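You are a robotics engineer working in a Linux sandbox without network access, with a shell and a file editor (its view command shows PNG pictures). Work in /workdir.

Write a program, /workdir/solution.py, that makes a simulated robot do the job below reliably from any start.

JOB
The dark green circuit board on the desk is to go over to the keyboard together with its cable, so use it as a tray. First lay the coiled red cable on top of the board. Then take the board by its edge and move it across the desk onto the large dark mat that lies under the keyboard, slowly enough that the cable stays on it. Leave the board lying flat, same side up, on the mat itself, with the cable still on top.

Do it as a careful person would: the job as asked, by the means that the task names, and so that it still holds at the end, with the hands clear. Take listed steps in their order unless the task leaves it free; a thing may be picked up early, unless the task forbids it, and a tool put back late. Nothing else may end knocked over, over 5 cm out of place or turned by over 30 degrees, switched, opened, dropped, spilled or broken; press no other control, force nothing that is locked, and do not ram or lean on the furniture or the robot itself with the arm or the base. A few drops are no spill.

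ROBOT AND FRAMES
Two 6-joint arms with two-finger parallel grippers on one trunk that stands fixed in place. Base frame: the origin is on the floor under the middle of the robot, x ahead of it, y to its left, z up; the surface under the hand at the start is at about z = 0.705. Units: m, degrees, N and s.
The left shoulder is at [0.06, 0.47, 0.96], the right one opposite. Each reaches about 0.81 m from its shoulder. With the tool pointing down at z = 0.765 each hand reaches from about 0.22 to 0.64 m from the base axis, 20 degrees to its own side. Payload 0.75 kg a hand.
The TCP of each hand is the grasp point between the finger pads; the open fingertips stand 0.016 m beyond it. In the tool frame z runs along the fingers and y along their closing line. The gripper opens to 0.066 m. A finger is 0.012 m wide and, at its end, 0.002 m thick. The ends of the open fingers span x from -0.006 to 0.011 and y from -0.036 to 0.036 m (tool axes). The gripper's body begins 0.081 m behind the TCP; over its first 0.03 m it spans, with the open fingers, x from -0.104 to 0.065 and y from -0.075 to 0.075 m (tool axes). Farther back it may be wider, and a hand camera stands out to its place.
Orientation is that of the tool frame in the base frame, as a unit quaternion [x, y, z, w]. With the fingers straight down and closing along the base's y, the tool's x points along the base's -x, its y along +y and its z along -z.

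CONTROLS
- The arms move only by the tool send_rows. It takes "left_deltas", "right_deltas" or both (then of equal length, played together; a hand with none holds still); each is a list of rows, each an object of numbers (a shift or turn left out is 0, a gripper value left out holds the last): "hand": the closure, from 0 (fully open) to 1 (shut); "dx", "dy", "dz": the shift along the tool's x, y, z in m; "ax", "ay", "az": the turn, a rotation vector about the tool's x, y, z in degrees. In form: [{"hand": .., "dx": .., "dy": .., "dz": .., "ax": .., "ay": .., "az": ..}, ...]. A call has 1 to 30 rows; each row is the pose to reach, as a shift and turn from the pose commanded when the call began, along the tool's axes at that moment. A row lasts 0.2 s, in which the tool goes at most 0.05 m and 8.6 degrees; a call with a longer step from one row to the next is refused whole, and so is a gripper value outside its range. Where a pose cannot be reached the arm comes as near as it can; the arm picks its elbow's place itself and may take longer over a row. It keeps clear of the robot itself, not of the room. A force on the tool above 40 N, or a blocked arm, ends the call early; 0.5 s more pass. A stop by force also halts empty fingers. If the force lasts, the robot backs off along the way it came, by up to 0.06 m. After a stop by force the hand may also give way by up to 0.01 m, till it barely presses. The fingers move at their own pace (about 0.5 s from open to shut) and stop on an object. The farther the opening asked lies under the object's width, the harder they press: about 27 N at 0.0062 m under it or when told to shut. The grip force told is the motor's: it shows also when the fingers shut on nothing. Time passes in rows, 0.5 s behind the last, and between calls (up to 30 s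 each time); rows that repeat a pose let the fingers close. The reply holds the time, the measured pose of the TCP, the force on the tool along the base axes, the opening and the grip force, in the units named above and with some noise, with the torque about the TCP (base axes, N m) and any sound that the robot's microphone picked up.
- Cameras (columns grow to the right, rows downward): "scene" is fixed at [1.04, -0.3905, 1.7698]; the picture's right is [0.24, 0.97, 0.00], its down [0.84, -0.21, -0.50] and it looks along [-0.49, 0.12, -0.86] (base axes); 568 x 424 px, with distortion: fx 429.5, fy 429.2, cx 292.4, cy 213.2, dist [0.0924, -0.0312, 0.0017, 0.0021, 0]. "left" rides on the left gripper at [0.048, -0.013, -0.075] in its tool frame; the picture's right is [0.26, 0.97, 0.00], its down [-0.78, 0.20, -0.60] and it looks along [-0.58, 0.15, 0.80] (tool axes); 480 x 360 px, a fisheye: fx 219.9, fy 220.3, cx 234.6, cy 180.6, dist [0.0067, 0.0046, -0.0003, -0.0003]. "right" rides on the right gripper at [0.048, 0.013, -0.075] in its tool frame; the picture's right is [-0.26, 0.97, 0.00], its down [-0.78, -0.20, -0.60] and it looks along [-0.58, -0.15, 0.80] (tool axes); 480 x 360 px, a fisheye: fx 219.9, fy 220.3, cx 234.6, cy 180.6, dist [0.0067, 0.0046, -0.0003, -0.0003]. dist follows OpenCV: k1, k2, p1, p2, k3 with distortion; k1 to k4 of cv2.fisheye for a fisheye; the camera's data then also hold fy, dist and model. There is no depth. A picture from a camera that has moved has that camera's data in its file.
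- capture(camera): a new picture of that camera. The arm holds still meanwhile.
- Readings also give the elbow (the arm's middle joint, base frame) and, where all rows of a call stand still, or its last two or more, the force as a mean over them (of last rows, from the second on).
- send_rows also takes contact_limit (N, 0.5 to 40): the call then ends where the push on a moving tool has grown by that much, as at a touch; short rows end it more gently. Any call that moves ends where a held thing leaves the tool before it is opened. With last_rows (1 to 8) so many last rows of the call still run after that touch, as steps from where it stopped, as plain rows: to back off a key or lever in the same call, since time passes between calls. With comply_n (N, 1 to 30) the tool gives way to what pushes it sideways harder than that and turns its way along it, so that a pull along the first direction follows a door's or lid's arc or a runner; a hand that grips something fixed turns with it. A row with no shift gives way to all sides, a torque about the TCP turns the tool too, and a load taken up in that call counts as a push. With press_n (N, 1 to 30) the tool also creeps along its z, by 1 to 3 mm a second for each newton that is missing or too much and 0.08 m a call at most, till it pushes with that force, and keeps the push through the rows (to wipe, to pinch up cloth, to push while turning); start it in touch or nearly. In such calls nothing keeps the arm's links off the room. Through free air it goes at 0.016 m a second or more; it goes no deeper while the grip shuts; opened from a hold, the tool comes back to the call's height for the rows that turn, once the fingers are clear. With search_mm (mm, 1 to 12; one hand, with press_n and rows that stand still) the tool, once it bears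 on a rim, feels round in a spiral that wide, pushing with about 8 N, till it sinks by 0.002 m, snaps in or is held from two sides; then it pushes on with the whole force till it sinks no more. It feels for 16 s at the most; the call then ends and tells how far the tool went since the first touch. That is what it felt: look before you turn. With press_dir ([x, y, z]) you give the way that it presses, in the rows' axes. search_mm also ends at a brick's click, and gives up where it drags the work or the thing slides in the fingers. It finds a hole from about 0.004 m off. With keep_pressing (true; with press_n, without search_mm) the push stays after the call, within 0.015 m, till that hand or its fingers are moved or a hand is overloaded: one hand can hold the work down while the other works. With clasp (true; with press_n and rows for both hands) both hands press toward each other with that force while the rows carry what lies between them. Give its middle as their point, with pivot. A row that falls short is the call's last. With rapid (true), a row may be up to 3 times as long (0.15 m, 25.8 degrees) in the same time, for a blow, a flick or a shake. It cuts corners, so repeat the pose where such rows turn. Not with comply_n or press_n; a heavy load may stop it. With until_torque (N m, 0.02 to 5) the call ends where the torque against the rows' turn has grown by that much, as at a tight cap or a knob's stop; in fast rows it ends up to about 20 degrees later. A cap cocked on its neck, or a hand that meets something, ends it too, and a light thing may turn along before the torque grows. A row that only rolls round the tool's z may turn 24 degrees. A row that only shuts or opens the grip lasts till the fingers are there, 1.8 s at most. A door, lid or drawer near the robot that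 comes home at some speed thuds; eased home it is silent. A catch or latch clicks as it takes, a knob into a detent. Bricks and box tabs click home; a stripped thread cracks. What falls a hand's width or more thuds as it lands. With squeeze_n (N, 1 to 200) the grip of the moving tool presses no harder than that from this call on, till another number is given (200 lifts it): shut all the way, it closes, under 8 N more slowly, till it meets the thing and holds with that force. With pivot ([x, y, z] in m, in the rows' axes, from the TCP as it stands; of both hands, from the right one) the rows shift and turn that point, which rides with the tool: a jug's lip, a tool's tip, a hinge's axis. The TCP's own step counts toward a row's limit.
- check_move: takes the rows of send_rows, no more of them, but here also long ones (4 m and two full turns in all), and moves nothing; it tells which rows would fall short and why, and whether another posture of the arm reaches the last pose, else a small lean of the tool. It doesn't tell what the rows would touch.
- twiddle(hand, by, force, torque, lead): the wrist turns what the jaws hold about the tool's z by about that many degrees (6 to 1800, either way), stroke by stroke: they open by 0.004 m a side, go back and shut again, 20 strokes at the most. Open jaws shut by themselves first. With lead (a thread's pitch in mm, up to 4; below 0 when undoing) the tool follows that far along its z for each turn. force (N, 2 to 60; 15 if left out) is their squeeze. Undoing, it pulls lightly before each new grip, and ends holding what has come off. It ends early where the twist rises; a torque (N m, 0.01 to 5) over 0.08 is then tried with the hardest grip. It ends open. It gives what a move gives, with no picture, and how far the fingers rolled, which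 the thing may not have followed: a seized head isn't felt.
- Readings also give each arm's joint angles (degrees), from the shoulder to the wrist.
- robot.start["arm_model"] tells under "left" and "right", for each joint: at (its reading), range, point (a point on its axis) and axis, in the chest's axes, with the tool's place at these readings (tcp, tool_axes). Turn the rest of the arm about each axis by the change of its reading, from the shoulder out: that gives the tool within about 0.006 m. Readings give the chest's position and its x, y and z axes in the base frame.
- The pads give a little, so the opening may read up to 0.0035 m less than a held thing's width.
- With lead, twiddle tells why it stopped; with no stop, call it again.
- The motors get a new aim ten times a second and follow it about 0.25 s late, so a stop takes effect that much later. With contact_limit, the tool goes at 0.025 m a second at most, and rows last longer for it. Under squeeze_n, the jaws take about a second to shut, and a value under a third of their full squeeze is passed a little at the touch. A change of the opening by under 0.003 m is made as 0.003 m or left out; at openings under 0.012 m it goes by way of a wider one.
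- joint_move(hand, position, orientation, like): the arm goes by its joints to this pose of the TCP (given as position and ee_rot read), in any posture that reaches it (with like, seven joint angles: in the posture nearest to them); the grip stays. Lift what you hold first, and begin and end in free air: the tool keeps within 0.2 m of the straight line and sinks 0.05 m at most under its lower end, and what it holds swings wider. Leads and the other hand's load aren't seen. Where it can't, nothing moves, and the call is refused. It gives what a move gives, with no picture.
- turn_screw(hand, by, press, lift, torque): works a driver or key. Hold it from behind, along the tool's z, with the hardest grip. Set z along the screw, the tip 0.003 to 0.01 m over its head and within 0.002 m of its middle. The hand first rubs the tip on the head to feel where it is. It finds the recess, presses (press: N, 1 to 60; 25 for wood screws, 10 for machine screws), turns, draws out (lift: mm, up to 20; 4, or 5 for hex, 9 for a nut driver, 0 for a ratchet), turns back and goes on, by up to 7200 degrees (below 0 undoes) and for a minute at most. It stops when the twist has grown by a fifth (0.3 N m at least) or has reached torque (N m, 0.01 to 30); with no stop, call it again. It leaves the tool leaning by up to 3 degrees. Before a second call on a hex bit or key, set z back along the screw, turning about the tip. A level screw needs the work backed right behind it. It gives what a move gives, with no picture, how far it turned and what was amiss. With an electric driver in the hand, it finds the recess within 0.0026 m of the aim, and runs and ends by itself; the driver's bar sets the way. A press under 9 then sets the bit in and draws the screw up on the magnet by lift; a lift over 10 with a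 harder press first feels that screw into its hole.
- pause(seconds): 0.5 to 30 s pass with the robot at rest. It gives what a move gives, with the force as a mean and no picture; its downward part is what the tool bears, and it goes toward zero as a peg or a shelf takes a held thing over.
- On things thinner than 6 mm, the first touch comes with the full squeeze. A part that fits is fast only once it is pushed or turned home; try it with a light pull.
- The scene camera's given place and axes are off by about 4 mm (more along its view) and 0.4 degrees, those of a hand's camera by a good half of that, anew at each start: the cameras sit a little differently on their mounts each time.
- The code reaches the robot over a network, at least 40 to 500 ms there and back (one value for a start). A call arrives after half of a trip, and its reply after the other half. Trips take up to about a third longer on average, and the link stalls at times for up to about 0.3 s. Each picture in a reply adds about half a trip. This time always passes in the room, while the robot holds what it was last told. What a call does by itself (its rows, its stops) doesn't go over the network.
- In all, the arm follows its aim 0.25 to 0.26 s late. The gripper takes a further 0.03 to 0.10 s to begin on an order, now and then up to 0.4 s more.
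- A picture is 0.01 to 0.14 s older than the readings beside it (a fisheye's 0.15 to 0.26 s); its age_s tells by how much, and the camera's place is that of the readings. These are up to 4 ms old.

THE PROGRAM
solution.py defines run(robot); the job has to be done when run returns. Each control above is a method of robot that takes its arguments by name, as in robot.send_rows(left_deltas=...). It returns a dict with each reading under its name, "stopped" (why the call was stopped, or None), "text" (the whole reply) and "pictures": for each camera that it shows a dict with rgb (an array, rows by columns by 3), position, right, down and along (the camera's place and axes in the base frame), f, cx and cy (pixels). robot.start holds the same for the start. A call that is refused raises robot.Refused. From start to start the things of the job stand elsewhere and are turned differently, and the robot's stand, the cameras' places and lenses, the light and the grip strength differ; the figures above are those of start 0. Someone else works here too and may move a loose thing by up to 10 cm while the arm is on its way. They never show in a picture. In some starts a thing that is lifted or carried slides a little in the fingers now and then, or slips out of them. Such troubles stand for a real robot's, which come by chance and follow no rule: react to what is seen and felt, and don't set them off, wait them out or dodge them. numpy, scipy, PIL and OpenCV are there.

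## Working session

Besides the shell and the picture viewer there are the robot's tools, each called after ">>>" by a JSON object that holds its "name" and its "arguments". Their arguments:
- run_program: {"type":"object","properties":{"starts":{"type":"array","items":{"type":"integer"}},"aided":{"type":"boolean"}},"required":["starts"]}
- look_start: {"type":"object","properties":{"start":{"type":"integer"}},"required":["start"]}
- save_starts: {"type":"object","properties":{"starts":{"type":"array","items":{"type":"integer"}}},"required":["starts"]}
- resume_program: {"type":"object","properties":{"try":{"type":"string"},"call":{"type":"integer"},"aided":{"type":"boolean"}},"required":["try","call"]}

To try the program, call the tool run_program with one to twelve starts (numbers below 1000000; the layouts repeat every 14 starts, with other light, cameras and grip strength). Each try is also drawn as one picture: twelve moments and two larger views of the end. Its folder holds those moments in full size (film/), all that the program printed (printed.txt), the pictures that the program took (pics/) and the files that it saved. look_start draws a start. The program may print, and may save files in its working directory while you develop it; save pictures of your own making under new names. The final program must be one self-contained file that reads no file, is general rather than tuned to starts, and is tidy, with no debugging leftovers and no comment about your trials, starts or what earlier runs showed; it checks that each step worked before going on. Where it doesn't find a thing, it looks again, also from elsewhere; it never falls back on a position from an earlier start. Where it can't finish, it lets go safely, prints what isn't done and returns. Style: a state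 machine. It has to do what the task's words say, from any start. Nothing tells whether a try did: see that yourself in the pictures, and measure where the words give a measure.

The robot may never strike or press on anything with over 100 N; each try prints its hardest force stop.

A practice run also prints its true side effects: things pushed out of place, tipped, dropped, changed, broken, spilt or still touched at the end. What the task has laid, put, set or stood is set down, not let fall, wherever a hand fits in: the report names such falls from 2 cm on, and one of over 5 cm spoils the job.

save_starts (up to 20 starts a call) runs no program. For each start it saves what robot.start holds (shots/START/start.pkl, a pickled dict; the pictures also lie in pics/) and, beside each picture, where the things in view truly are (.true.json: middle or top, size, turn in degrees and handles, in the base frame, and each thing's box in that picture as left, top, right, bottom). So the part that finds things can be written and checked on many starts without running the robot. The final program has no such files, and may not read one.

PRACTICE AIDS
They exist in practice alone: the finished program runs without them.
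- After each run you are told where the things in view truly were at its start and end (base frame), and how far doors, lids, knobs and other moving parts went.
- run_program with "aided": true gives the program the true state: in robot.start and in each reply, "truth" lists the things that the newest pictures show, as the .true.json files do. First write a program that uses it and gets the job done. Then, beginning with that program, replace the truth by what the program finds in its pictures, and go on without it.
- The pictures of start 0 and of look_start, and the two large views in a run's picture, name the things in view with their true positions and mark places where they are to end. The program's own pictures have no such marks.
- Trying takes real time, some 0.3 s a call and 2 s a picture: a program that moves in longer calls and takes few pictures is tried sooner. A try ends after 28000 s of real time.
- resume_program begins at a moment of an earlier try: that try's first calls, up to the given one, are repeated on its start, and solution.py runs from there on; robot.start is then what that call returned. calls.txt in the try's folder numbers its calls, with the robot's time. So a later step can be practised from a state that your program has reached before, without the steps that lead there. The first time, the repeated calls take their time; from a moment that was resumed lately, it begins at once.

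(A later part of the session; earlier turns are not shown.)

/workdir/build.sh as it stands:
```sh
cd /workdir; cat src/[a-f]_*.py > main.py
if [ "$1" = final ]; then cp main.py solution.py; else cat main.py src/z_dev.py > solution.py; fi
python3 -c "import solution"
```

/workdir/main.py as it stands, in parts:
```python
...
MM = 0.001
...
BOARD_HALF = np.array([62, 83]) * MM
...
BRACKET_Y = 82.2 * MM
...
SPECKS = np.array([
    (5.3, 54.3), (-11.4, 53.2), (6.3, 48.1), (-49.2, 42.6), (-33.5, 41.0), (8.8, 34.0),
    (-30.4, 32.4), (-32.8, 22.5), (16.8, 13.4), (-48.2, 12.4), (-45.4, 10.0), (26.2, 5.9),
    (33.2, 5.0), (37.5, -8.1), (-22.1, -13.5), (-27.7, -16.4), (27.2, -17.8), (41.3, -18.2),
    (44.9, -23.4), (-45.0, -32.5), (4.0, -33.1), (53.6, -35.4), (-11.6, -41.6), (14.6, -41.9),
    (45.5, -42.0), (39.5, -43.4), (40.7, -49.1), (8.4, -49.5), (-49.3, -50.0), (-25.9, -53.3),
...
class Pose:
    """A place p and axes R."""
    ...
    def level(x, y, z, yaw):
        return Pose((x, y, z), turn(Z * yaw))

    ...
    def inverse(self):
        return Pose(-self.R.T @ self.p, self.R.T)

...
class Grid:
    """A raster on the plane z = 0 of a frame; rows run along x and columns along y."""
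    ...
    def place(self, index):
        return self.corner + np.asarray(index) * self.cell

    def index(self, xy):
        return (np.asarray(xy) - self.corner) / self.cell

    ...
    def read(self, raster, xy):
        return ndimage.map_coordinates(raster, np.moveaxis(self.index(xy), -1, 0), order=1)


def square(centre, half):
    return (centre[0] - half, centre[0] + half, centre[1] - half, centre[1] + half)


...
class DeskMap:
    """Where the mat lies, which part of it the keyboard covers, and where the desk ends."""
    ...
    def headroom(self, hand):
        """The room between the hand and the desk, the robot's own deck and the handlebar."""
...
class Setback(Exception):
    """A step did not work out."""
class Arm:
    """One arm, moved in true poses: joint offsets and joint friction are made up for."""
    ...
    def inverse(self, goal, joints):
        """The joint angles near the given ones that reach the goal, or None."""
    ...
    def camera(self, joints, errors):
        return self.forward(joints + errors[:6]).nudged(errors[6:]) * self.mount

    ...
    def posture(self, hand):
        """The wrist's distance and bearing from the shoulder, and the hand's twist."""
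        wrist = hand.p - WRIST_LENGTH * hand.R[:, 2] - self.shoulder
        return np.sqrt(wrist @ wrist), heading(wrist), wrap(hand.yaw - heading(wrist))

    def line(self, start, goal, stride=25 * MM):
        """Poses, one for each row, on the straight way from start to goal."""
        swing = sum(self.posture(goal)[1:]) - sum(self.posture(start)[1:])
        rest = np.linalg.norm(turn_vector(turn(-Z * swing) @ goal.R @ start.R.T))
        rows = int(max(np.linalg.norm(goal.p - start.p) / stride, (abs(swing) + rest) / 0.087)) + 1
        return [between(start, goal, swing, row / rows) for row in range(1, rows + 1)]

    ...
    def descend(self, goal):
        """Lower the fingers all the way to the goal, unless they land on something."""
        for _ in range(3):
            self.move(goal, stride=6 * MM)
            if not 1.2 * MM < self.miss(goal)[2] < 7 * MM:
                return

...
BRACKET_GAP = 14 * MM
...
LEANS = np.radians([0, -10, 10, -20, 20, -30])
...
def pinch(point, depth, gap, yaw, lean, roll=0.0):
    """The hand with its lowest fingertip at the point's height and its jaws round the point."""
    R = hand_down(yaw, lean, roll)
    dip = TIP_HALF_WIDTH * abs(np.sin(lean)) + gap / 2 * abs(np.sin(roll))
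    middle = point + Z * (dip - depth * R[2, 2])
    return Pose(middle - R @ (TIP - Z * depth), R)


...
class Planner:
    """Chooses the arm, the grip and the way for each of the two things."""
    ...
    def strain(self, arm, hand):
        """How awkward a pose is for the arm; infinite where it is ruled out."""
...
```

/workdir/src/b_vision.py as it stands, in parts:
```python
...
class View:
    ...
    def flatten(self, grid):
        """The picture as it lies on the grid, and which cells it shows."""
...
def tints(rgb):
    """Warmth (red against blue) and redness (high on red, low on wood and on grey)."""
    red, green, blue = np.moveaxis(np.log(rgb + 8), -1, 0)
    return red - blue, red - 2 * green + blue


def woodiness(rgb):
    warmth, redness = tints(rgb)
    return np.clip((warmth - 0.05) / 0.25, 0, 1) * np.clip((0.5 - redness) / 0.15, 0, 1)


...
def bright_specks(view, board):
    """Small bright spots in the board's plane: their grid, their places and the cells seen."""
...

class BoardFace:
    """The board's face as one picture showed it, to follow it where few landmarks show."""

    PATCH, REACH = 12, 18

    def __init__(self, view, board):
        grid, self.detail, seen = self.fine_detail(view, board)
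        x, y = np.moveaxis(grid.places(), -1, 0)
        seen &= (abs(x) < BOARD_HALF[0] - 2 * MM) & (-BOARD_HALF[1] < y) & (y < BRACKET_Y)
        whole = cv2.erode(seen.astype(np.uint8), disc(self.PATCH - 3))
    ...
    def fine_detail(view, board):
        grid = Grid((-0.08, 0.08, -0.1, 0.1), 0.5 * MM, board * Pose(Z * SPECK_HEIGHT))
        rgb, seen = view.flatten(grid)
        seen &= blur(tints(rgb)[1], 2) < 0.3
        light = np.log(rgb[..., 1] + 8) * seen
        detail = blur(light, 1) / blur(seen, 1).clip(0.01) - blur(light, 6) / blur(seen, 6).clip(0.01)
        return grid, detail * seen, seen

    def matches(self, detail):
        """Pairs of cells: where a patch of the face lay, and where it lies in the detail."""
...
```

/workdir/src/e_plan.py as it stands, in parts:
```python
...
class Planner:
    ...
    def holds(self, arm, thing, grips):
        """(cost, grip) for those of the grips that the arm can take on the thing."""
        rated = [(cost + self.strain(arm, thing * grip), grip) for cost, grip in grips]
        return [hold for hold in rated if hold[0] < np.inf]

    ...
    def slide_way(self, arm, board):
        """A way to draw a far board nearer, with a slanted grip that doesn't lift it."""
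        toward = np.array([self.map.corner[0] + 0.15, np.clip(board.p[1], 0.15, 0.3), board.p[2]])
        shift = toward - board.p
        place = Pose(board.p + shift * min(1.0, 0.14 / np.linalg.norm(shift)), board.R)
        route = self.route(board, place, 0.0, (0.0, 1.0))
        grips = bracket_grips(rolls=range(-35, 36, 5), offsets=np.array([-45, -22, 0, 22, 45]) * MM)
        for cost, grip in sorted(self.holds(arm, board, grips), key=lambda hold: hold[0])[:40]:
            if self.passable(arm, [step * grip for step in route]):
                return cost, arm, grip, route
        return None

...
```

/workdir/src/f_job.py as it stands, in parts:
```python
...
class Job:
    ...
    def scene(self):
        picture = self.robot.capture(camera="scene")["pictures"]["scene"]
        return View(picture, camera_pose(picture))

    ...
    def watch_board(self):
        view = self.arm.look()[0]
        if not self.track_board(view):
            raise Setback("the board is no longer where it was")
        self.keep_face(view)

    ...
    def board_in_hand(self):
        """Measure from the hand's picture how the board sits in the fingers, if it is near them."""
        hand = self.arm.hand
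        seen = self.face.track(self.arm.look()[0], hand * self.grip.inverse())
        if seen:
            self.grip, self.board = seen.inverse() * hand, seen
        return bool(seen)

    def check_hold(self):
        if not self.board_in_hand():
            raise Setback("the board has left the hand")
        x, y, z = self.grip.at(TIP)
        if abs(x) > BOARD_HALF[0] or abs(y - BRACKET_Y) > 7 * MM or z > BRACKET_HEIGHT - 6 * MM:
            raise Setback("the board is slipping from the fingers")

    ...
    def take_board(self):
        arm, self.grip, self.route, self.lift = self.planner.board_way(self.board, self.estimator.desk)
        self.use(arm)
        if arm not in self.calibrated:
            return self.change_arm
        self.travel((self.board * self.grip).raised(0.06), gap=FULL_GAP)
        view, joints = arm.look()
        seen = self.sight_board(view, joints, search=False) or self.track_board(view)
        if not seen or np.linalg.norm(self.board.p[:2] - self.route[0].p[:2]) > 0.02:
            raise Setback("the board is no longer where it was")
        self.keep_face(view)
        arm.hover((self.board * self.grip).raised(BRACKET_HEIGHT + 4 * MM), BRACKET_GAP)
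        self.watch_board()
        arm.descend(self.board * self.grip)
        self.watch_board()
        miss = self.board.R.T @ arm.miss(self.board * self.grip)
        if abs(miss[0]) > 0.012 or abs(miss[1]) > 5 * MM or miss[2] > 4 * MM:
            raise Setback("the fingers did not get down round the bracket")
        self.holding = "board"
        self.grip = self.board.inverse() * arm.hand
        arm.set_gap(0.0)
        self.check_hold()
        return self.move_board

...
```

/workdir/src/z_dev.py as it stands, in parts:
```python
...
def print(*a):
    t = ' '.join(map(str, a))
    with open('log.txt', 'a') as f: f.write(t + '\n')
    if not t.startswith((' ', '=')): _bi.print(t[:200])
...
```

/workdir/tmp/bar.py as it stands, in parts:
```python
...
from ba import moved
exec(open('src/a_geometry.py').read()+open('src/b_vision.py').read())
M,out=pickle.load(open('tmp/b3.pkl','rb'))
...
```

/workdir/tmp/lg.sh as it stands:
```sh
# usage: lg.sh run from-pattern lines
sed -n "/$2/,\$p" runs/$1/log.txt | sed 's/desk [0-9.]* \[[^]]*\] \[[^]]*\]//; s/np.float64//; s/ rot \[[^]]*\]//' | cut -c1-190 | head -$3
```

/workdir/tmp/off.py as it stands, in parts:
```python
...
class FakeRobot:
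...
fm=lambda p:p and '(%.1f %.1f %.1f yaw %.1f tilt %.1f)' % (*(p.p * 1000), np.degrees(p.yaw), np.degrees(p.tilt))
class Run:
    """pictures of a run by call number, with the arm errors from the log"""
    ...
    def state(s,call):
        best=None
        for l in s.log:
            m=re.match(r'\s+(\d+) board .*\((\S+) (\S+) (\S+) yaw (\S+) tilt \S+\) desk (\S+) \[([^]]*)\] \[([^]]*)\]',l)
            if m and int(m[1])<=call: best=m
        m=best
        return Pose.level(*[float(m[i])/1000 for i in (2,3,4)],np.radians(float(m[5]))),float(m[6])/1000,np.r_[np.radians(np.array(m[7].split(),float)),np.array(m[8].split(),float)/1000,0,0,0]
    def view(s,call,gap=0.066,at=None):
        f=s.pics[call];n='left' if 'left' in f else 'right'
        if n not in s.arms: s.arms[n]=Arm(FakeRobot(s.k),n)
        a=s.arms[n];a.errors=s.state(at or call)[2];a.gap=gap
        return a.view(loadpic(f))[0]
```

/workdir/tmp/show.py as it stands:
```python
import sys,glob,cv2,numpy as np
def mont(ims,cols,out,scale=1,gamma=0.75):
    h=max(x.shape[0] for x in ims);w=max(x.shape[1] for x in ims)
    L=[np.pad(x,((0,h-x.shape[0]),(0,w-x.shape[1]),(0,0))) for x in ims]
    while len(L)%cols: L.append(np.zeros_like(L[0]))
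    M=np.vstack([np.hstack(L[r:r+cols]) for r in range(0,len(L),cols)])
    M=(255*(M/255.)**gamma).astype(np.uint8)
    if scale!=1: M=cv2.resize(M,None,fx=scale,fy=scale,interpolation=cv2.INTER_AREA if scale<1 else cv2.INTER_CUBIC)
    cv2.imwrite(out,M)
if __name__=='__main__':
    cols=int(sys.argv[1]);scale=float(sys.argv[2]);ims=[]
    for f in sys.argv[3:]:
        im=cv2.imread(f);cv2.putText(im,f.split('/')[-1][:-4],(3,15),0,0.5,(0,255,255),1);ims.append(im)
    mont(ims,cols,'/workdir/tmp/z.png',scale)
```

View /workdir/tmp/a1.png

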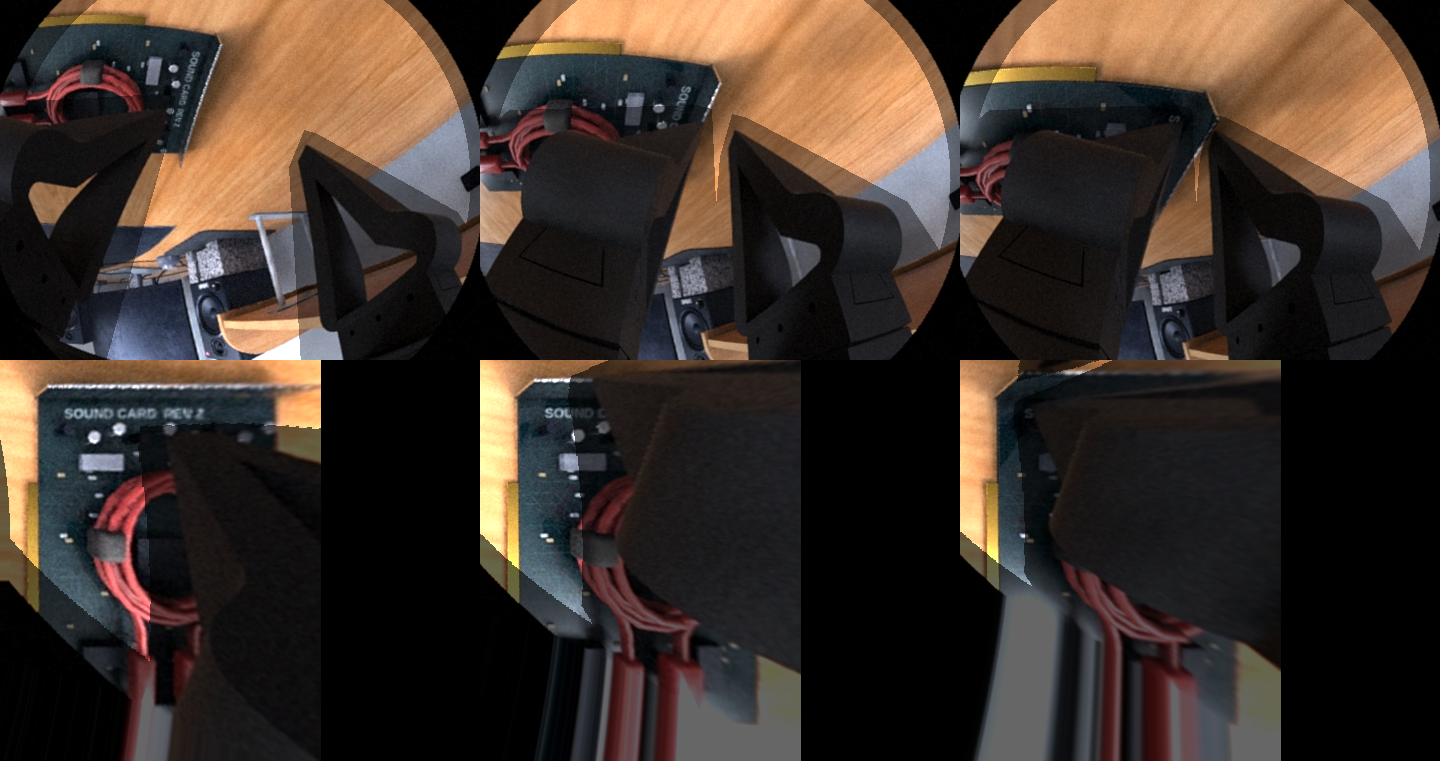

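```bash
cd /workdir && cat > tmp/a3.py <<'E'
exec(open('/workdir/tmp/off.py').read())
r=Run('010_start5')
b=r.state(48)[0]
rb=FakeRobot(5);arm=Arm(rb,'left');arm.errors=r.state(48)[2]
m=DeskMap();m.corner=np.array([0.305,-0.085]);pl=Planner([arm,None],m)
for off in (-45,-22,0,22,45):
    rows=[]
    for flip,lean,roll in itertools.product((0,np.pi),LEANS,np.radians(range(-40,41,5))):
        g=pinch(np.array([off*MM,BRACKET_Y,3.5*MM]),6*MM,BRACKET_GAP,flip,lean,roll)
        h=b*g
        c=(lean / 0.25) ** 2 + (roll / 0.2) ** 2+pl.strain(arm,h)
        if c<np.inf: rows.append((round(c,1),round(np.degrees(flip)),round(np.degrees(lean)),round(np.degrees(roll)),round(arm.posture(h)[0],3),round(np.degrees(arm.posture(h)[2])),round(m.headroom(h)*1000)))
    print(off,[tuple(map(float,x)) for x in sorted(rows)[:3]])
E
python3 tmp/a3.py; python3 - <<'E'
import json,glob
for k in range(14):
    t=json.load(open(glob.glob(f'/workdir/shots/{k}/**/*scene.true.json',recursive=True)[0]))
    t=t if isinstance(t,list) else t.get('things',t)
    for x in t:
        if x['name'] in('sound card',): print(k,x['centre'],x['yaw'],end=' | ')
        if x['name'] in('coiled cable',): print('cable',x['centre'],x['yaw'],end=' | ')
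    print()
E
```

```text
-45 [(6.3, 0.0, -20.0, -20.0, 0.559, -57.0, 26.0), (6.7, 0.0, -20.0, -15.0, 0.573, -59.0, 29.0), (6.8, 0.0, -10.0, -25.0, 0.563, -54.0, 29.0)]
-22 [(7.8, 0.0, -20.0, -20.0, 0.571, -55.0, 26.0), (8.7, 0.0, -10.0, -25.0, 0.576, -52.0, 29.0), (8.9, 0.0, -20.0, -25.0, 0.559, -53.0, 18.0)]
0 [(9.9, 0.0, -20.0, -20.0, 0.583, -53.0, 26.0), (10.3, 0.0, -20.0, -25.0, 0.571, -51.0, 18.0), (11.3, 0.0, -30.0, -15.0, 0.581, -56.0, 19.0)]
22 [(12.7, 0.0, -20.0, -25.0, 0.584, -49.0, 18.0), (13.6, 0.0, -30.0, -20.0, 0.579, -52.0, 12.0), (13.8, 0.0, -30.0, -15.0, 0.592, -54.0, 19.0)]
45 [(16.5, 0.0, -30.0, -20.0, 0.592, -50.0, 12.0), (17.6, 0.0, -20.0, -30.0, 0.587, -45.0, 9.0), (17.9, 0.0, -30.0, -25.0, 0.581, -47.0, 5.0)]
cable [0.401, 0.077, 0.712] -142.0 | 0 [0.429, 0.242, 0.714] -76.0 | 
cable [0.42, 0.055, 0.712] -90.0 | 1 [0.403, 0.235, 0.714] 135.0 | 
cable [0.437, 0.118, 0.712] -67.0 | 2 [0.491, 0.32, 0.714] -114.0 | 
cable [0.381, 0.166, 0.712] 11.0 | 3 [0.478, 0.342, 0.714] 77.0 | 
cable [0.417, 0.083, 0.712] -18.0 | 4 [0.537, 0.245, 0.714] 178.0 | 
cable [0.436, 0.021, 0.712] 92.0 | 5 [0.595, 0.172, 0.714] -80.0 | 
cable [0.434, 0.062, 0.712] -54.0 | 6 [0.61, 0.217, 0.714] 5.0 | 
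cable [0.408, 0.114, 0.712] -51.0 | 7 [0.491, 0.321, 0.714] -103.0 | 
cable [0.45, 0.073, 0.712] -7.0 | 8 [0.471, 0.23, 0.714] -96.0 | 
cable [0.437, 0.014, 0.712] -102.0 | 9 [0.413, 0.219, 0.714] 155.0 | 
cable [0.409, 0.075, 0.712] 84.0 | 10 [0.476, 0.254, 0.714] -68.0 | 
cable [0.525, 0.135, 0.712] -12.0 | 11 [0.468, 0.312, 0.714] 11.0 | 
cable [0.402, 0.047, 0.712] 117.0 | 12 [0.385, 0.252, 0.714] -81.0 | 
cable [0.448, 0.088, 0.712] 6.0 | 13 [0.423, 0.299, 0.714] -66.0 | 
```

```bash
cd /workdir && python3 - <<'E'
p='src/f_job.py'
s=open(p).read()
s=s.replace('''    def check_hold(self):
        if not self.board_in_hand():
            raise Setback("the board has left the hand")
''','''    def check_hold(self):
        """A slanted grip may hide the board; it only slides it, and an inspection follows."""
        if not self.board_in_hand() and self.lift:
            raise Setback("the board has left the hand")
''')
s=s.replace('''        arm.descend(self.board * self.grip)
        self.watch_board()
''','''        arm.descend(self.board * self.grip)
        if self.lift:
            self.watch_board()
''')
open(p,'w').write(s)
p='src/e_plan.py'
s=open(p).read()
s=s.replace('''        for cost, grip in sorted(self.holds(arm, board, grips), key=lambda hold: hold[0])[:40]:
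''','''        over_board = [(cost, grip) for cost, grip in grips if grip.R[1, 2] > -0.01]
        for cost, grip in sorted(self.holds(arm, board, over_board), key=lambda hold: hold[0])[:40]:
''')
open(p,'w').write(s)
E
sh build.sh
```

```text
(no output)
```

>>> {"name": "run_program", "arguments": {"starts": [5,8], "aided": true}}

```text
start 5: the program ran to its end; ended at 263 s after 136 calls; force stops 0; side effects: none; picture: runs/011_start5/film.png
truly, at the start (base frame, m): coiled cable middle [0.436, 0.021, 0.712], turned 92.0 degrees; sound card middle [0.595, 0.172, 0.714], turned -80.0 degrees; desk pad middle [0.417, -0.46, 0.696], turned -90.0 degrees; control key middle [0.486, -0.319, 0.726], slid to -0.0 (shut 0.0, open 0.004); function key middle [0.469, -0.339, 0.726], slid to -0.0 (shut 0.0, open 0.004); shift key middle [0.496, -0.337, 0.727], slid to -0.0 (shut 0.0, open 0.004); alt key middle [0.454, -0.358, 0.726], slid to -0.0 (shut 0.0, open 0.004); letter z key middle [0.476, -0.361, 0.727], slid to -0.0 (shut 0.0, open 0.004); caps lock key middle [0.514, -0.346, 0.728], slid to -0.0 (shut 0.0, open 0.004); letter x key middle [0.464, -0.375, 0.727], slid to -0.0 (shut 0.0, open 0.004); tab key middle [0.53, -0.356, 0.729], slid to -0.0 (shut 0.0, open 0.004); letter c key middle [0.452, -0.39, 0.727], slid to -0.0 (shut 0.0, open 0.004); letter d key middle [0.472, -0.395, 0.728], slid to -0.0 (shut 0.0, open 0.004); letter v key middle [0.44, -0.404, 0.727], slid to -0.0 (shut 0.0, open 0.004); tick key middle [0.547, -0.365, 0.73], slid to -0.0 (shut 0.0, open 0.004); letter f key middle [0.46, -0.409, 0.728], slid to -0.0 (shut 0.0, open 0.004)
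truly, at the end (base frame, m): coiled cable middle [0.611, -0.2, 0.719], turned 168.0 degrees; sound card middle [0.601, -0.2, 0.716], turned 76.0 degrees; desk pad middle [0.417, -0.46, 0.696], turned -90.0 degrees; space key middle [0.404, -0.417, 0.726], slid to -0.0 (shut 0.0, open 0.004); letter b key middle [0.427, -0.419, 0.727], slid to -0.0 (shut 0.0, open 0.004); letter n key middle [0.415, -0.433, 0.727], slid to -0.0 (shut 0.0, open 0.004); letter v key middle [0.44, -0.404, 0.727], slid to -0.0 (shut 0.0, open 0.004); letter m key middle [0.403, -0.448, 0.727], slid to -0.0 (shut 0.0, open 0.004); alt key middle [0.454, -0.358, 0.726], slid to -0.0 (shut 0.0, open 0.004); letter c key middle [0.452, -0.39, 0.727], slid to -0.0 (shut 0.0, open 0.004); comma key middle [0.391, -0.462, 0.727], slid to -0.0 (shut 0.0, open 0.004); letter h key middle [0.436, -0.438, 0.728], slid to -0.0 (shut 0.0, open 0.004); letter x key middle [0.464, -0.375, 0.727], slid to -0.0 (shut 0.0, open 0.004); letter g key middle [0.448, -0.424, 0.728], slid to -0.0 (shut 0.0, open 0.004); letter j key middle [0.423, -0.453, 0.728], slid to -0.0 (shut 0.0, open 0.004); second alt key middle [0.353, -0.477, 0.726], slid to -0.0 (shut 0.0, open 0.004)
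truly, parts that move: control key slides from 0 (shut) to 4 (open) mm: -0 at the start, -0 to -0 on the way, -0 at the end; function key slides from 0 (shut) to 4 (open) mm: -0 at the start, -0 to -0 on the way, -0 at the end; shift key slides from 0 (shut) to 4 (open) mm: -0 at the start, -0 to -0 on the way, -0 at the end; alt key slides from 0 (shut) to 4 (open) mm: -0 at the start, -0 to -0 on the way, -0 at the end; letter z key slides from 0 (shut) to 4 (open) mm: -0 at the start, -0 to -0 on the way, -0 at the end; caps lock key slides from 0 (shut) to 4 (open) mm: -0 at the start, -0 to -0 on the way, -0 at the end; letter x key slides from 0 (shut) to 4 (open) mm: -0 at the start, -0 to -0 on the way, -0 at the end; tab key slides from 0 (shut) to 4 (open) mm: -0 at the start, -0 to -0 on the way, -0 at the end
take_cable: the cable is no longer where it was
Done: the board lies on the mat with the cable on top.
end board (595.4 -200.2 706.9 yaw 75.7 tilt 0.5) margins 30 29

start 8: the program ran to its end; ended at 195 s after 74 calls; force stops 0; side effects: none; picture: runs/011_start8/film.png
truly, at the start (base frame, m): coiled cable middle [0.45, 0.073, 0.712], turned -7.0 degrees; sound card middle [0.471, 0.23, 0.714], turned -96.0 degrees; desk pad middle [0.417, -0.41, 0.696], turned -90.0 degrees; control key middle [0.486, -0.269, 0.726], slid to -0.0 (shut 0.0, open 0.004); function key middle [0.469, -0.289, 0.726], slid to -0.0 (shut 0.0, open 0.004); alt key middle [0.454, -0.308, 0.726], slid to -0.0 (shut 0.0, open 0.004); letter x key middle [0.464, -0.325, 0.727], slid to -0.0 (shut 0.0, open 0.004); letter c key middle [0.452, -0.34, 0.727], slid to -0.0 (shut 0.0, open 0.004); letter d key middle [0.472, -0.345, 0.728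], slid to -0.0 (shut 0.0, open 0.004); letter v key middle [0.44, -0.354, 0.727], slid to -0.0 (shut 0.0, open 0.004); letter f key middle [0.46, -0.359, 0.728], slid to -0.0 (shut 0.0, open 0.004); space key middle [0.404, -0.367, 0.726], slid to -0.0 (shut 0.0, open 0.004); letter b key middle [0.427, -0.369, 0.727], slid to -0.0 (shut 0.0, open 0.004); letter g key middle [0.448, -0.374, 0.728], slid to -0.0 (shut 0.0, open 0.004); letter r key middle [0.478, -0.368, 0.729], slid to -0.0 (shut 0.0, open 0.004); letter n key middle [0.415, -0.383, 0.727], slid to -0.0 (shut 0.0, open 0.004)
truly, at the end (base frame, m): coiled cable middle [0.467, 0.231, 0.717], turned -3.0 degrees; sound card middle [0.471, 0.23, 0.714], turned -96.0 degrees; desk pad middle [0.417, -0.41, 0.696], turned -90.0 degrees; space key middle [0.404, -0.367, 0.726], slid to -0.0 (shut 0.0, open 0.004); second alt key middle [0.353, -0.427, 0.726], slid to -0.0 (shut 0.0, open 0.004); comma key middle [0.391, -0.412, 0.727], slid to -0.0 (shut 0.0, open 0.004); letter m key middle [0.403, -0.398, 0.727], slid to -0.0 (shut 0.0, open 0.004); dot key middle [0.378, -0.427, 0.727], slid to -0.0 (shut 0.0, open 0.004); letter n key middle [0.415, -0.383, 0.727], slid to -0.0 (shut 0.0, open 0.004); slash key middle [0.366, -0.441, 0.727], slid to -0.0 (shut 0.0, open 0.004); menu key middle [0.338, -0.446, 0.726], slid to -0.0 (shut 0.0, open 0.004); letter k key middle [0.411, -0.417, 0.728], slid to -0.0 (shut 0.0, open 0.004); letter b key middle [0.427, -0.369, 0.727], slid to -0.0 (shut 0.0, open 0.004); letter l key middle [0.399, -0.432, 0.728], slid to -0.0 (shut 0.0, open 0.004); letter j key middle [0.423, -0.403, 0.728], slid to -0.0 (shut 0.0, open 0.004); semicolon key middle [0.387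, -0.446, 0.728], slid to -0.0 (shut 0.0, open 0.004)
truly, parts that move: control key slides from 0 (shut) to 4 (open) mm: -0 at the start, -0 to -0 on the way, -0 at the end; function key slides from 0 (shut) to 4 (open) mm: -0 at the start, -0 to -0 on the way, -0 at the end; alt key slides from 0 (shut) to 4 (open) mm: -0 at the start, -0 to -0 on the way, -0 at the end; letter x key slides from 0 (shut) to 4 (open) mm: -0 at the start, -0 to -0 on the way, -0 at the end; letter c key slides from 0 (shut) to 4 (open) mm: -0 at the start, -0 to -0 on the way, -0 at the end; letter d key slides from 0 (shut) to 4 (open) mm: -0 at the start, -0 to -0 on the way, -0 at the end; letter v key slides from 0 (shut) to 4 (open) mm: -0 at the start, -0 to -0 on the way, -0 at the end; letter f key slides from 0 (shut) to 4 (open) mm: -0 at the start, -0 to -0 on the way, -0 at the end
take_cable: the cable is no longer where it was
take_board: the board is no longer where it was
take_board: the board is no longer where it was
take_board: the board is no longer where it was
take_board: the board is no longer where it was
take_board: the board is no longer where it was
take_board: the board is no longer where it was
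Not done: the board was not seen lying flat on the mat.
end board (467.4 226.7 705.6 yaw -97.2 tilt 0.0) margins -349 387
```

```bash
cd /workdir && sh tmp/lg.sh 011_start5 '== take_board' 24;  sh tmp/lg.sh 011_start8 '== take_cable' 50
```

```text
== take_board call 46 t 96
  way left grip (-44.5 78.8 23.4 yaw 3.6 tilt 28.0) to (458.0 182.7 704.5 yaw -79.4 tilt 0.0) rows 15 lift 0.0 reach 0.560 0.431 margins -342 377 room 13
   47 l to (666.9 240.9 787.9 yaw -75.8 tilt 28.0) miss [-0.2 -0.4 -1.8] F [ 2 -2  6] gap 65.9
   48 board [8, 0.4] True True (597.9 183.1 704.7 yaw -79.3 tilt 0.0)   T:c 586,168,717 y12 t0 s 595,172,714 y-80 t0
   49 l to (667.0 241.4 750.2 yaw -75.7 tilt 28.0) miss [-2.2 -0.4 -1.5] F [-9  2  6] gap 13.9
   50 watch True [23, 0.9] (597.6 182.9 704.7 yaw -79.4 tilt 0.0)
   51 l to (666.8 241.2 728.2 yaw -75.8 tilt 28.0) miss [-0.9  2.3 -1.2] F [-20   7   8] gap 13.9
   52 gap 0.0 -> 4.1 force 26.4 hand (666.6 243.2 727.3 yaw -75.6 tilt 27.5)
   53 inhand False [23, 0.9] tip [-45.5  83.8   6.8] board (597.6 182.9 704.7 yaw -79.4 tilt 0.0)  T:c 589,166,717 y13 t0 s 597,170,714 y-79 t0
== move_board call 53 t 110
   54 l to (596.3 243.1 726.8 yaw -75.5 tilt 27.3) miss [ 2.6 -0.7  3.6] F [20 -6 -9] gap 3.8
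   55 inhand False [23, 0.9] tip [-45.5  83.8   6.8] board (597.6 182.9 704.7 yaw -79.4 tilt 0.0)  T:c 522,165,719 y14 t1 s 530,169,715 y-78 t1
   56 l to (526.5 243.1 726.8 yaw -75.5 tilt 27.3) miss [ 3.  -1.6  5.9] F [ 16  -4 -10] gap 3.6
   57 inhand False [23, 0.9] tip [-45.5  83.8   6.8] board (597.6 182.9 704.7 yaw -79.4 tilt 0.0)  T:c 453,165,720 y14 t2 s 461,169,717 y-78 t2
   58 l to (526.5 243.1 725.8 yaw -75.5 tilt 27.3) miss [ 1.5 -1.5  4.2] F [-5  4  6] gap 3.6
   59 inhand False [23, 0.9] tip [-45.5  83.8   6.8] board (597.6 182.9 704.7 yaw -79.4 tilt 0.0)  T:c 451,164,719 y15 t1 s 460,169,716 y-78 t1
   60 gap 14.0 -> 13.7 force 0.2 hand (528.1 241.6 730.1 yaw -74.8 tilt 28.0)
   61 l to (528.1 241.6 760.1 yaw -74.8 tilt 28.0) miss [ 2.  -2.   3.7] F [ 12  -4 -12] gap 13.7
== inspect call 61 t 122
   64 board [24, 0.4] True True (462.9 178.4 704.6 yaw -76.7 tilt 0.0)   T:c 452,165,717 y15 t0 s 460,169,714 y-77 t0
   64 cable (435.5 168.8 708.6 yaw 17.4 tilt 0.0) rel (3.0 -28.9 4.0 yaw 94.1 tilt 0.0)
== take_board call 64 t 130
  way left grip (2.2 82.2 21.0 yaw -0.0 tilt 10.0) to (388.0 -75.0 705.6 yaw -0.0 tilt 0.0) rows 40 lift 0.013000000000000001 reach 0.534 0.550 margins -99 106 room 67
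   65 l to (543.4 195.3 785.6 yaw -76.7 tilt 10.0) miss [ 0.3  0.4 -0.2] F [-3  1  5] gap 65.5
== take_cable call 15 t 35
   17 cable (424.9 71.0 705.6 yaw -5.1 tilt 0.0) rel (158.8 -21.9 -0.0 yaw 92.3 tilt 0.0)
  cable way left grip (-19.6 21.1 18.0 yaw -145.0 tilt 0.0) seat (0.0 10.0 5.0 yaw -90.0 tilt 0.0) reach 0.513 0.511
   19 l to (407.2 93.7 783.6 yaw -150.1 tilt 0.0) miss [ 1.3 -0.6  1.5] F [ 3 -4  5] gap 66.0
   20 cable (424.7 70.0 705.6 yaw -4.7 tilt 0.0) rel (159.8 -22.0 -0.0 yaw 92.7 tilt 0.0)
   21 l to (407.0 92.7 753.6 yaw -150.1 tilt 0.0) miss [ 0.2 -0.1  0.2] F [-1  1  6] gap 28.0
   22 cable (499.5 3.9 705.6 yaw -5.5 tilt 0.0) rel (215.8 60.6 -0.0 yaw 91.9 tilt 0.0)
take_cable: the cable is no longer where it was
== recover call 22 t 51
== inspect call 22 t 51
   26 board [31, 0.3] True True (467.3 225.9 705.6 yaw -97.4 tilt 0.0)   T:c 525,10,712 y-4 t0 s 471,230,714 y-96 t0
   26 cable None None
== take_cable call 26 t 62
   28 cable (499.6 7.3 705.6 yaw -3.7 tilt 0.0) rel (212.7 60.1 -0.0 yaw 93.6 tilt 0.0)
  cable way left grip (11.4 26.1 20.5 yaw -25.0 tilt 20.0) seat (0.0 -28.0 5.0 yaw 90.0 tilt 0.0) reach 0.566 0.383
   29 l to (512.7 32.6 786.0 yaw -28.7 tilt 20.0) miss [ 0.6  1.5 -1.3] F [ 4 -4  5] gap 66.0
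   30 cable (499.7 7.2 705.6 yaw -2.2 tilt 0.0) rel (212.7 60.2 -0.0 yaw 95.2 tilt 0.0)
   31 l to (512.8 32.5 756.0 yaw -28.7 tilt 20.0) miss [-0.2  1.7 -2.1] F [-3  1  4] gap 28.0
   32 cable (499.5 7.2 705.6 yaw 6.9 tilt 0.0) rel (212.7 60.0 -0.0 yaw 104.2 tilt 0.0)
   33 l to (512.6 32.6 726.0 yaw -28.7 tilt 20.0) miss [ 2.6 -1.5  2.2] F [-11  12   6] gap 28.0
   34 l to (512.6 32.6 726.0 yaw -28.7 tilt 20.0) miss [ 2.7 -0.6 -0.3] F [ 14 -15  -5] gap 28.0
   35 cable (499.4 7.4 705.6 yaw 7.3 tilt 0.0) rel (212.5 59.9 -0.0 yaw 104.7 tilt 0.0)
   36 gap 0.0 -> 11.3 force 32.9 hand (514.3 32.6 724.7 yaw -28.5 tilt 20.5)
   37 l to (514.3 32.6 754.7 yaw -28.5 tilt 20.5) miss [-4.1  2.5 -9.4] F [ 17 -16 -10] gap 11.3
== lay_cable call 37 t 80
   38 l to (456.8 253.1 755.8 yaw -32.2 tilt 20.6) miss [0.6 0.  5.3] F [10 -6 -8] gap 11.0
   39 watch True [19, 0.7] (466.8 225.9 705.6 yaw -97.3 tilt 0.0)
   40 l to (456.3 253.1 730.8 yaw -32.1 tilt 20.6) miss [1.3 1.4 3.2] F [-8  4  6] gap 11.0
   41 gap 28.0 -> 28.0 force 0.1 hand (457.7 254.1 734.1 yaw -31.6 tilt 21.1)
   42 l to (457.7 254.1 764.1 yaw -31.6 tilt 21.1) miss [-0.2  0.3  2.4] F [ 10  -4 -10] gap 28.0
== inspect call 42 t 91
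   45 board [23, 0.3] True True (467.1 226.3 705.6 yaw -97.3 tilt 0.0)   T:c 467,231,717 y-3 t0 s 471,230,714 y-96 t0
   45 cable (443.0 229.5 709.6 yaw -3.2 tilt 0.0) rel (-0.1 -24.4 4.0 yaw 94.1 tilt 0.0)
== take_board call 45 t 96
  way left grip (-4.0 82.2 19.5 yaw 180.0 tilt 0.0) to (397.0 25.0 706.6 yaw 90.0 tilt 0.0) rows 54 lift 0.013000000000000001 reach 0.550 0.517 margins -138 191 room 65
   46 l to (549.2 219.8 785.1 yaw 82.7 tilt 0.0) miss [-0.8  0.3 -0.6] F [ 3 -2  6] gap 66.0
   47 board [9, 1.5] False True (467.1 226.3 705.6 yaw -97.3 tilt 0.0)   T:c 467,231,717 y-3 t0 s 471,230,714 y-96 t0
   47 watch False [9, 1.5] (467.1 226.3 705.6 yaw -97.3 tilt 0.0)
take_board: the board is no longer where it was
== recover call 47 t 104
== inspect call 47 t 104
   50 board [23, 0.4] True True (467.3 226.3 705.6 yaw -97.2 tilt 0.0)   T:c 467,231,717 y-3 t0 s 471,230,714 y-96 t0
   50 cable (443.3 229.3 709.6 yaw -3.1 tilt 0.0) rel (0.1 -24.2 4.0 yaw 94.1 tilt 0.0)
== take_board call 50 t 113
  way left grip (-4.0 82.2 19.5 yaw 180.0 tilt 0.0) to (397.0 25.0 706.6 yaw 90.0 tilt 0.0) rows 54 lift 0.013000000000000001 reach 0.551 0.517 margins -138 191 room 65
   51 l to (549.4 220.0 785.1 yaw 82.8 tilt 0.0) miss [ 0.4 -0.1  0.5] F [ 4 -3  4] gap 66.0
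   52 board [9, 1.0] False True (467.3 226.3 705.6 yaw -97.2 tilt 0.0)   T:c 467,231,717 y-3 t0 s 471,230,714 y-96 t0
   52 watch False [17, 1.1] (467.3 226.3 705.6 yaw -97.2 tilt 0.0)
take_board: the board is no longer where it was
== recover call 52 t 121
```

```bash
cd /workdir && cat > tmp/a1.py <<'E'
import sys
exec(open('/workdir/tmp/off.py').read())
r=Run(sys.argv[1]);items=[tuple(map(float,a.split(':'))) for a in sys.argv[2:]]
top=[];bot=[]
for c,gap in items:
    c=int(c)
    b=r.state(c)[0]
    v=r.view(c,gap/1000)
    g,found,sn=bright_specks(v,b)
    rgb,seen=v.flatten(g)
    top.append(v.rgb*(0.6+0.4*v.usable[...,None])*1.5)
    im=((rgb*2).clip(0,255)*(0.4+0.6*seen[...,None])).astype(np.uint8).copy()
    for p in g.index(SPECKS): cv2.circle(im,(int(p[1]),int(p[0])),5,(0,255,0) if g.read(sn,g.place(p)[None])[0]>.5 else (0,100,255),1)
    for p in g.index(found): cv2.circle(im,(int(p[1]),int(p[0])),1,(255,0,255),-1)
    im=np.rot90(im)
    bot.append(np.pad(im,((0,0),(0,480-im.shape[1]),(0,0))))
out=np.vstack([np.hstack(top),np.hstack(bot)]).clip(0,255).astype(np.uint8)
cv2.imwrite('tmp/a1.png',out[...,::-1])
E
python3 tmp/a1.py 011_start8 45:66 47:66 52:66
```

```text
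(no output)
```

View /workdir/tmp/a1.png

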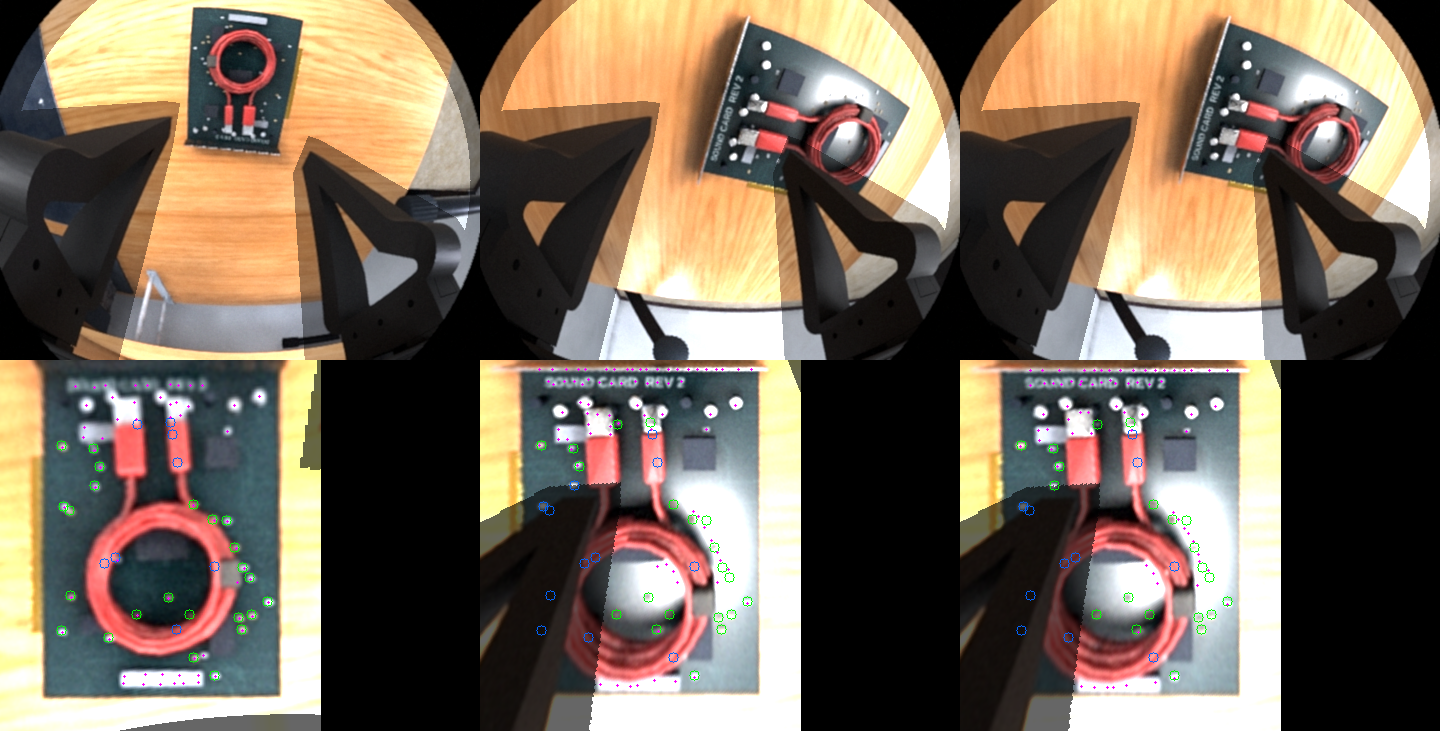

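```bash
cd /workdir && python3 - <<'E'
p='src/b_vision.py'
s=open(p).read()
s=s.replace('''class BoardFace:
''','''def fit_outline(view, board):
    """The board's pose near the given one by its three low edges against the wood, or None."""
    edge = [((side * BOARD_HALF[0], y), (side, 0))
            for side in (-1, 1) for y in np.arange(-72, 60, 6) * MM]
    edge += [((x, -BOARD_HALF[1]), (0, -1)) for x in np.arange(-51, 52, 6) * MM]
    points, normals = np.swapaxes(edge, 0, 1)
    terms = np.c_[normals, points[:, 0] * normals[:, 1] - points[:, 1] * normals[:, 0]]
    rays = points[:, None] + normals[:, None] * np.arange(-11.5, 12)[:, None] * MM
    for gate in np.array([12, 3, 2]) * MM:
        grid = Grid(square((0, 0), 0.1), MM, board * Pose(Z * MM))
        rgb, seen = view.flatten(grid)
        wood = grid.read(woodiness(rgb), rays)
        shown = grid.read((seen & (tints(rgb)[1] < 0.45)).astype(np.float32), rays).min(axis=1) > 0.5
        offsets = (0.5 - wood).sum(axis=1) * MM
        good = (shown & (wood[:, :3].max(axis=1) < 0.3) & (wood[:, -3:].min(axis=1) > 0.7)
                & (abs(offsets) < gate))
        if (abs(normals[good]).sum(axis=0) < (8, 4)).any():
            return None
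        x, y, yaw = np.linalg.lstsq(terms[good], offsets[good], rcond=None)[0]
        board = board * Pose.level(x, y, 0, yaw)
    return board


class BoardFace:
''')
open(p,'w').write(s)
E
sh build.sh; cat > tmp/a2.py <<'E'
exec(open('/workdir/tmp/off.py').read())
for name in sorted(os.listdir('runs'))[6:]:
    if not os.path.exists(f'runs/{name}/log.txt'): continue
    r=Run(name);gap=66;n=0
    for l in r.log:
        m=re.search(r'gap ([\d.]+)$',l)
        if m: gap=float(m[1])
        m=re.match(r'\s+(\d+) (watch|board) .*?(True|False)',l)
        if m and int(m[1]) in r.pics:
            c=int(m[1])
            try: b=r.state(c)[0]
            except: continue
            v=r.view(c,gap/1000 if m[2]=='watch' else .066)
            if v.camera.p[2]>0.89: continue
            f=fit_outline(v,b)
            k=0
            for j in range(10):
                rng=np.random.default_rng(j);a=rng.uniform(0,6.28);d=rng.uniform(.02,.1)
                bb=Pose.level(b.p[0]+d*np.cos(a),b.p[1]+d*np.sin(a),b.p[2],b.yaw+rng.uniform(-.2,.2))
                ff=fit_outline(v,bb)
                if ff and np.linalg.norm(ff.p-b.p)>.005: k+=1
            print(name,c,m[2],m[3],'h%.0f'%(v.camera.p[2]*1000-705),f and fm(b.inverse()*f),k or '')
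            n+=1
            if n>7: break
E
python3 tmp/a2.py 2>&1 | cut -c1-110
```

```text
006_start11 41 board False h123 None 
006_start11 55 board True h168 (0.8 1.2 0.0 yaw 2.7 tilt 0.0) 
006_start11 96 board True h138 None 
006_start3 28 board False h123 None 
006_start3 43 board True h149 (-3.5 2.3 0.0 yaw -0.0 tilt 0.0) 
006_start3 68 board True h151 (-3.4 2.3 0.0 yaw -0.2 tilt 0.0) 
006_start3 91 board True h151 (-3.2 2.5 0.0 yaw -0.2 tilt 0.0) 
006_start5 32 board True h104 None 
006_start6 30 board True h117 None 
006_start6 44 board True h150 None 
006_start6 83 board True h146 None 
008_start1 27 watch True h118 None 
008_start1 35 board True h155 (-2.4 -0.6 0.0 yaw -0.6 tilt 0.0) 
008_start1 37 watch True h119 (-2.3 -0.8 0.0 yaw -0.6 tilt 0.0) 
008_start1 39 watch True h97 (-2.4 -1.6 0.0 yaw -0.4 tilt 0.0) 
008_start1 74 board True h158 None 
008_start1 76 watch True h120 None 
008_start1 78 watch True h98 None 
008_start2 29 watch True h123 None 
008_start2 37 board True h135 (-2.9 1.0 0.0 yaw 0.1 tilt 0.0) 
008_start2 39 watch True h98 (-3.0 0.8 0.0 yaw 0.4 tilt 0.0) 
008_start2 42 watch True h78 None 
008_start5 36 watch True h114 (2.2 -1.2 0.0 yaw -0.2 tilt 0.0) 
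008_start5 44 board False h127 None 
008_start5 49 board False h128 None 
008_start5 54 board False h126 None 
008_start5 59 board False h128 None 
008_start5 64 board False h130 None 
008_start5 69 board False h130 None 
009_start4 39 watch True h120 None 
009_start4 47 board True h147 (-2.7 -1.7 0.0 yaw -0.1 tilt 0.0) 
009_start4 49 watch True h108 None 
009_start4 52 watch True h87 None 
009_start4 90 board True h157 None 
009_start4 92 watch True h118 None 
009_start4 94 watch True h97 None 
009_start5 29 watch True h105 None 
009_start5 37 board False h128 None 
009_start5 37 watch False h128 None 
009_start5 42 board False h130 None 
009_start5 42 watch False h130 None 
009_start5 47 board False h128 None 
009_start5 47 watch False h128 None 
009_start5 52 board False h131 None 
010_start5 31 watch True h105 None 
010_start5 39 board True h128 None 
010_start5 41 watch True h90 None 
010_start5 43 watch False h69 None 
010_start5 48 board True h131 None 
010_start5 50 watch True h93 None 
010_start5 52 watch False h69 None 
010_start5 57 board True h130 None 
010_start7 27 watch True h125 None 
010_start7 35 board True h134 (-0.2 1.1 0.0 yaw -1.9 tilt 0.0) 
010_start7 37 watch True h96 None 
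010_start7 40 watch True h74 None 
011_start5 40 watch True h114 (2.3 0.2 0.0 yaw -1.1 tilt 0.0) 
011_start5 48 board True h129 None 
011_start5 50 watch True h91 None 
011_start5 66 board True h146 None 
011_start5 68 watch True h109 None 
011_start5 70 watch True h87 None 
011_start5 108 board True h149 None 
011_start5 110 watch True h110 None 
011_start8 39 watch True h109 None 
011_start8 47 board False h155 (-2.7 -0.8 0.0 yaw 0.2 tilt 0.0) 
011_start8 47 watch False h155 (-2.7 -0.8 0.0 yaw 0.2 tilt 0.0) 
011_start8 52 board False h156 (-2.5 -1.3 0.0 yaw 0.1 tilt 0.0) 
011_start8 52 watch False h156 (-2.5 -1.3 0.0 yaw 0.1 tilt 0.0) 
011_start8 57 board False h157 (-2.2 -1.3 0.0 yaw 0.1 tilt 0.0) 
011_start8 57 watch False h157 (-2.2 -1.3 0.0 yaw 0.1 tilt 0.0) 
011_start8 62 board False h158 (-2.3 -0.9 0.0 yaw 0.2 tilt 0.0) 
```

```bash
cd /workdir && cat > tmp/a4.py <<'E'
import sys
exec(open('/workdir/tmp/off.py').read())
ims=[]
for name,c0,c1,gap in (('011_start8',45,47,66),('011_start8',26,39,11),('010_start5',46,48,66),('009_start4',73,73,66)):
    r=Run(name);b=r.state(c0)[0]
    f=BoardFace(r.view(c0),b);v=r.view(c1,gap/1000)
    grid,detail,seen=f.fine_detail(v,b)
    m=list(f.matches(detail))
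    a=np.dstack([(128+200*f.detail).clip(0,255)]*3).astype(np.uint8);d=np.dstack([(128+200*detail).clip(0,255)]*3).astype(np.uint8)
    for p in f.corners: cv2.circle(a,(int(p[1]),int(p[0])),2,(255,0,0),-1)
    for p,q in m:
        cv2.line(d,(int(p[1]),int(p[0])),(int(round(q[1])),int(round(q[0]))),(0,255,0),1);cv2.circle(d,(int(p[1]),int(p[0])),2,(255,0,0),-1)
    ims.append(np.vstack([np.rot90(a),np.rot90(d)]));print(len(m))
cv2.imwrite('tmp/a1.png',cv2.resize(np.hstack(ims[:3]),None,fx=1.4,fy=1.4)[...,::-1])
E
python3 tmp/a4.py
```

```text
44
23
27
69
```

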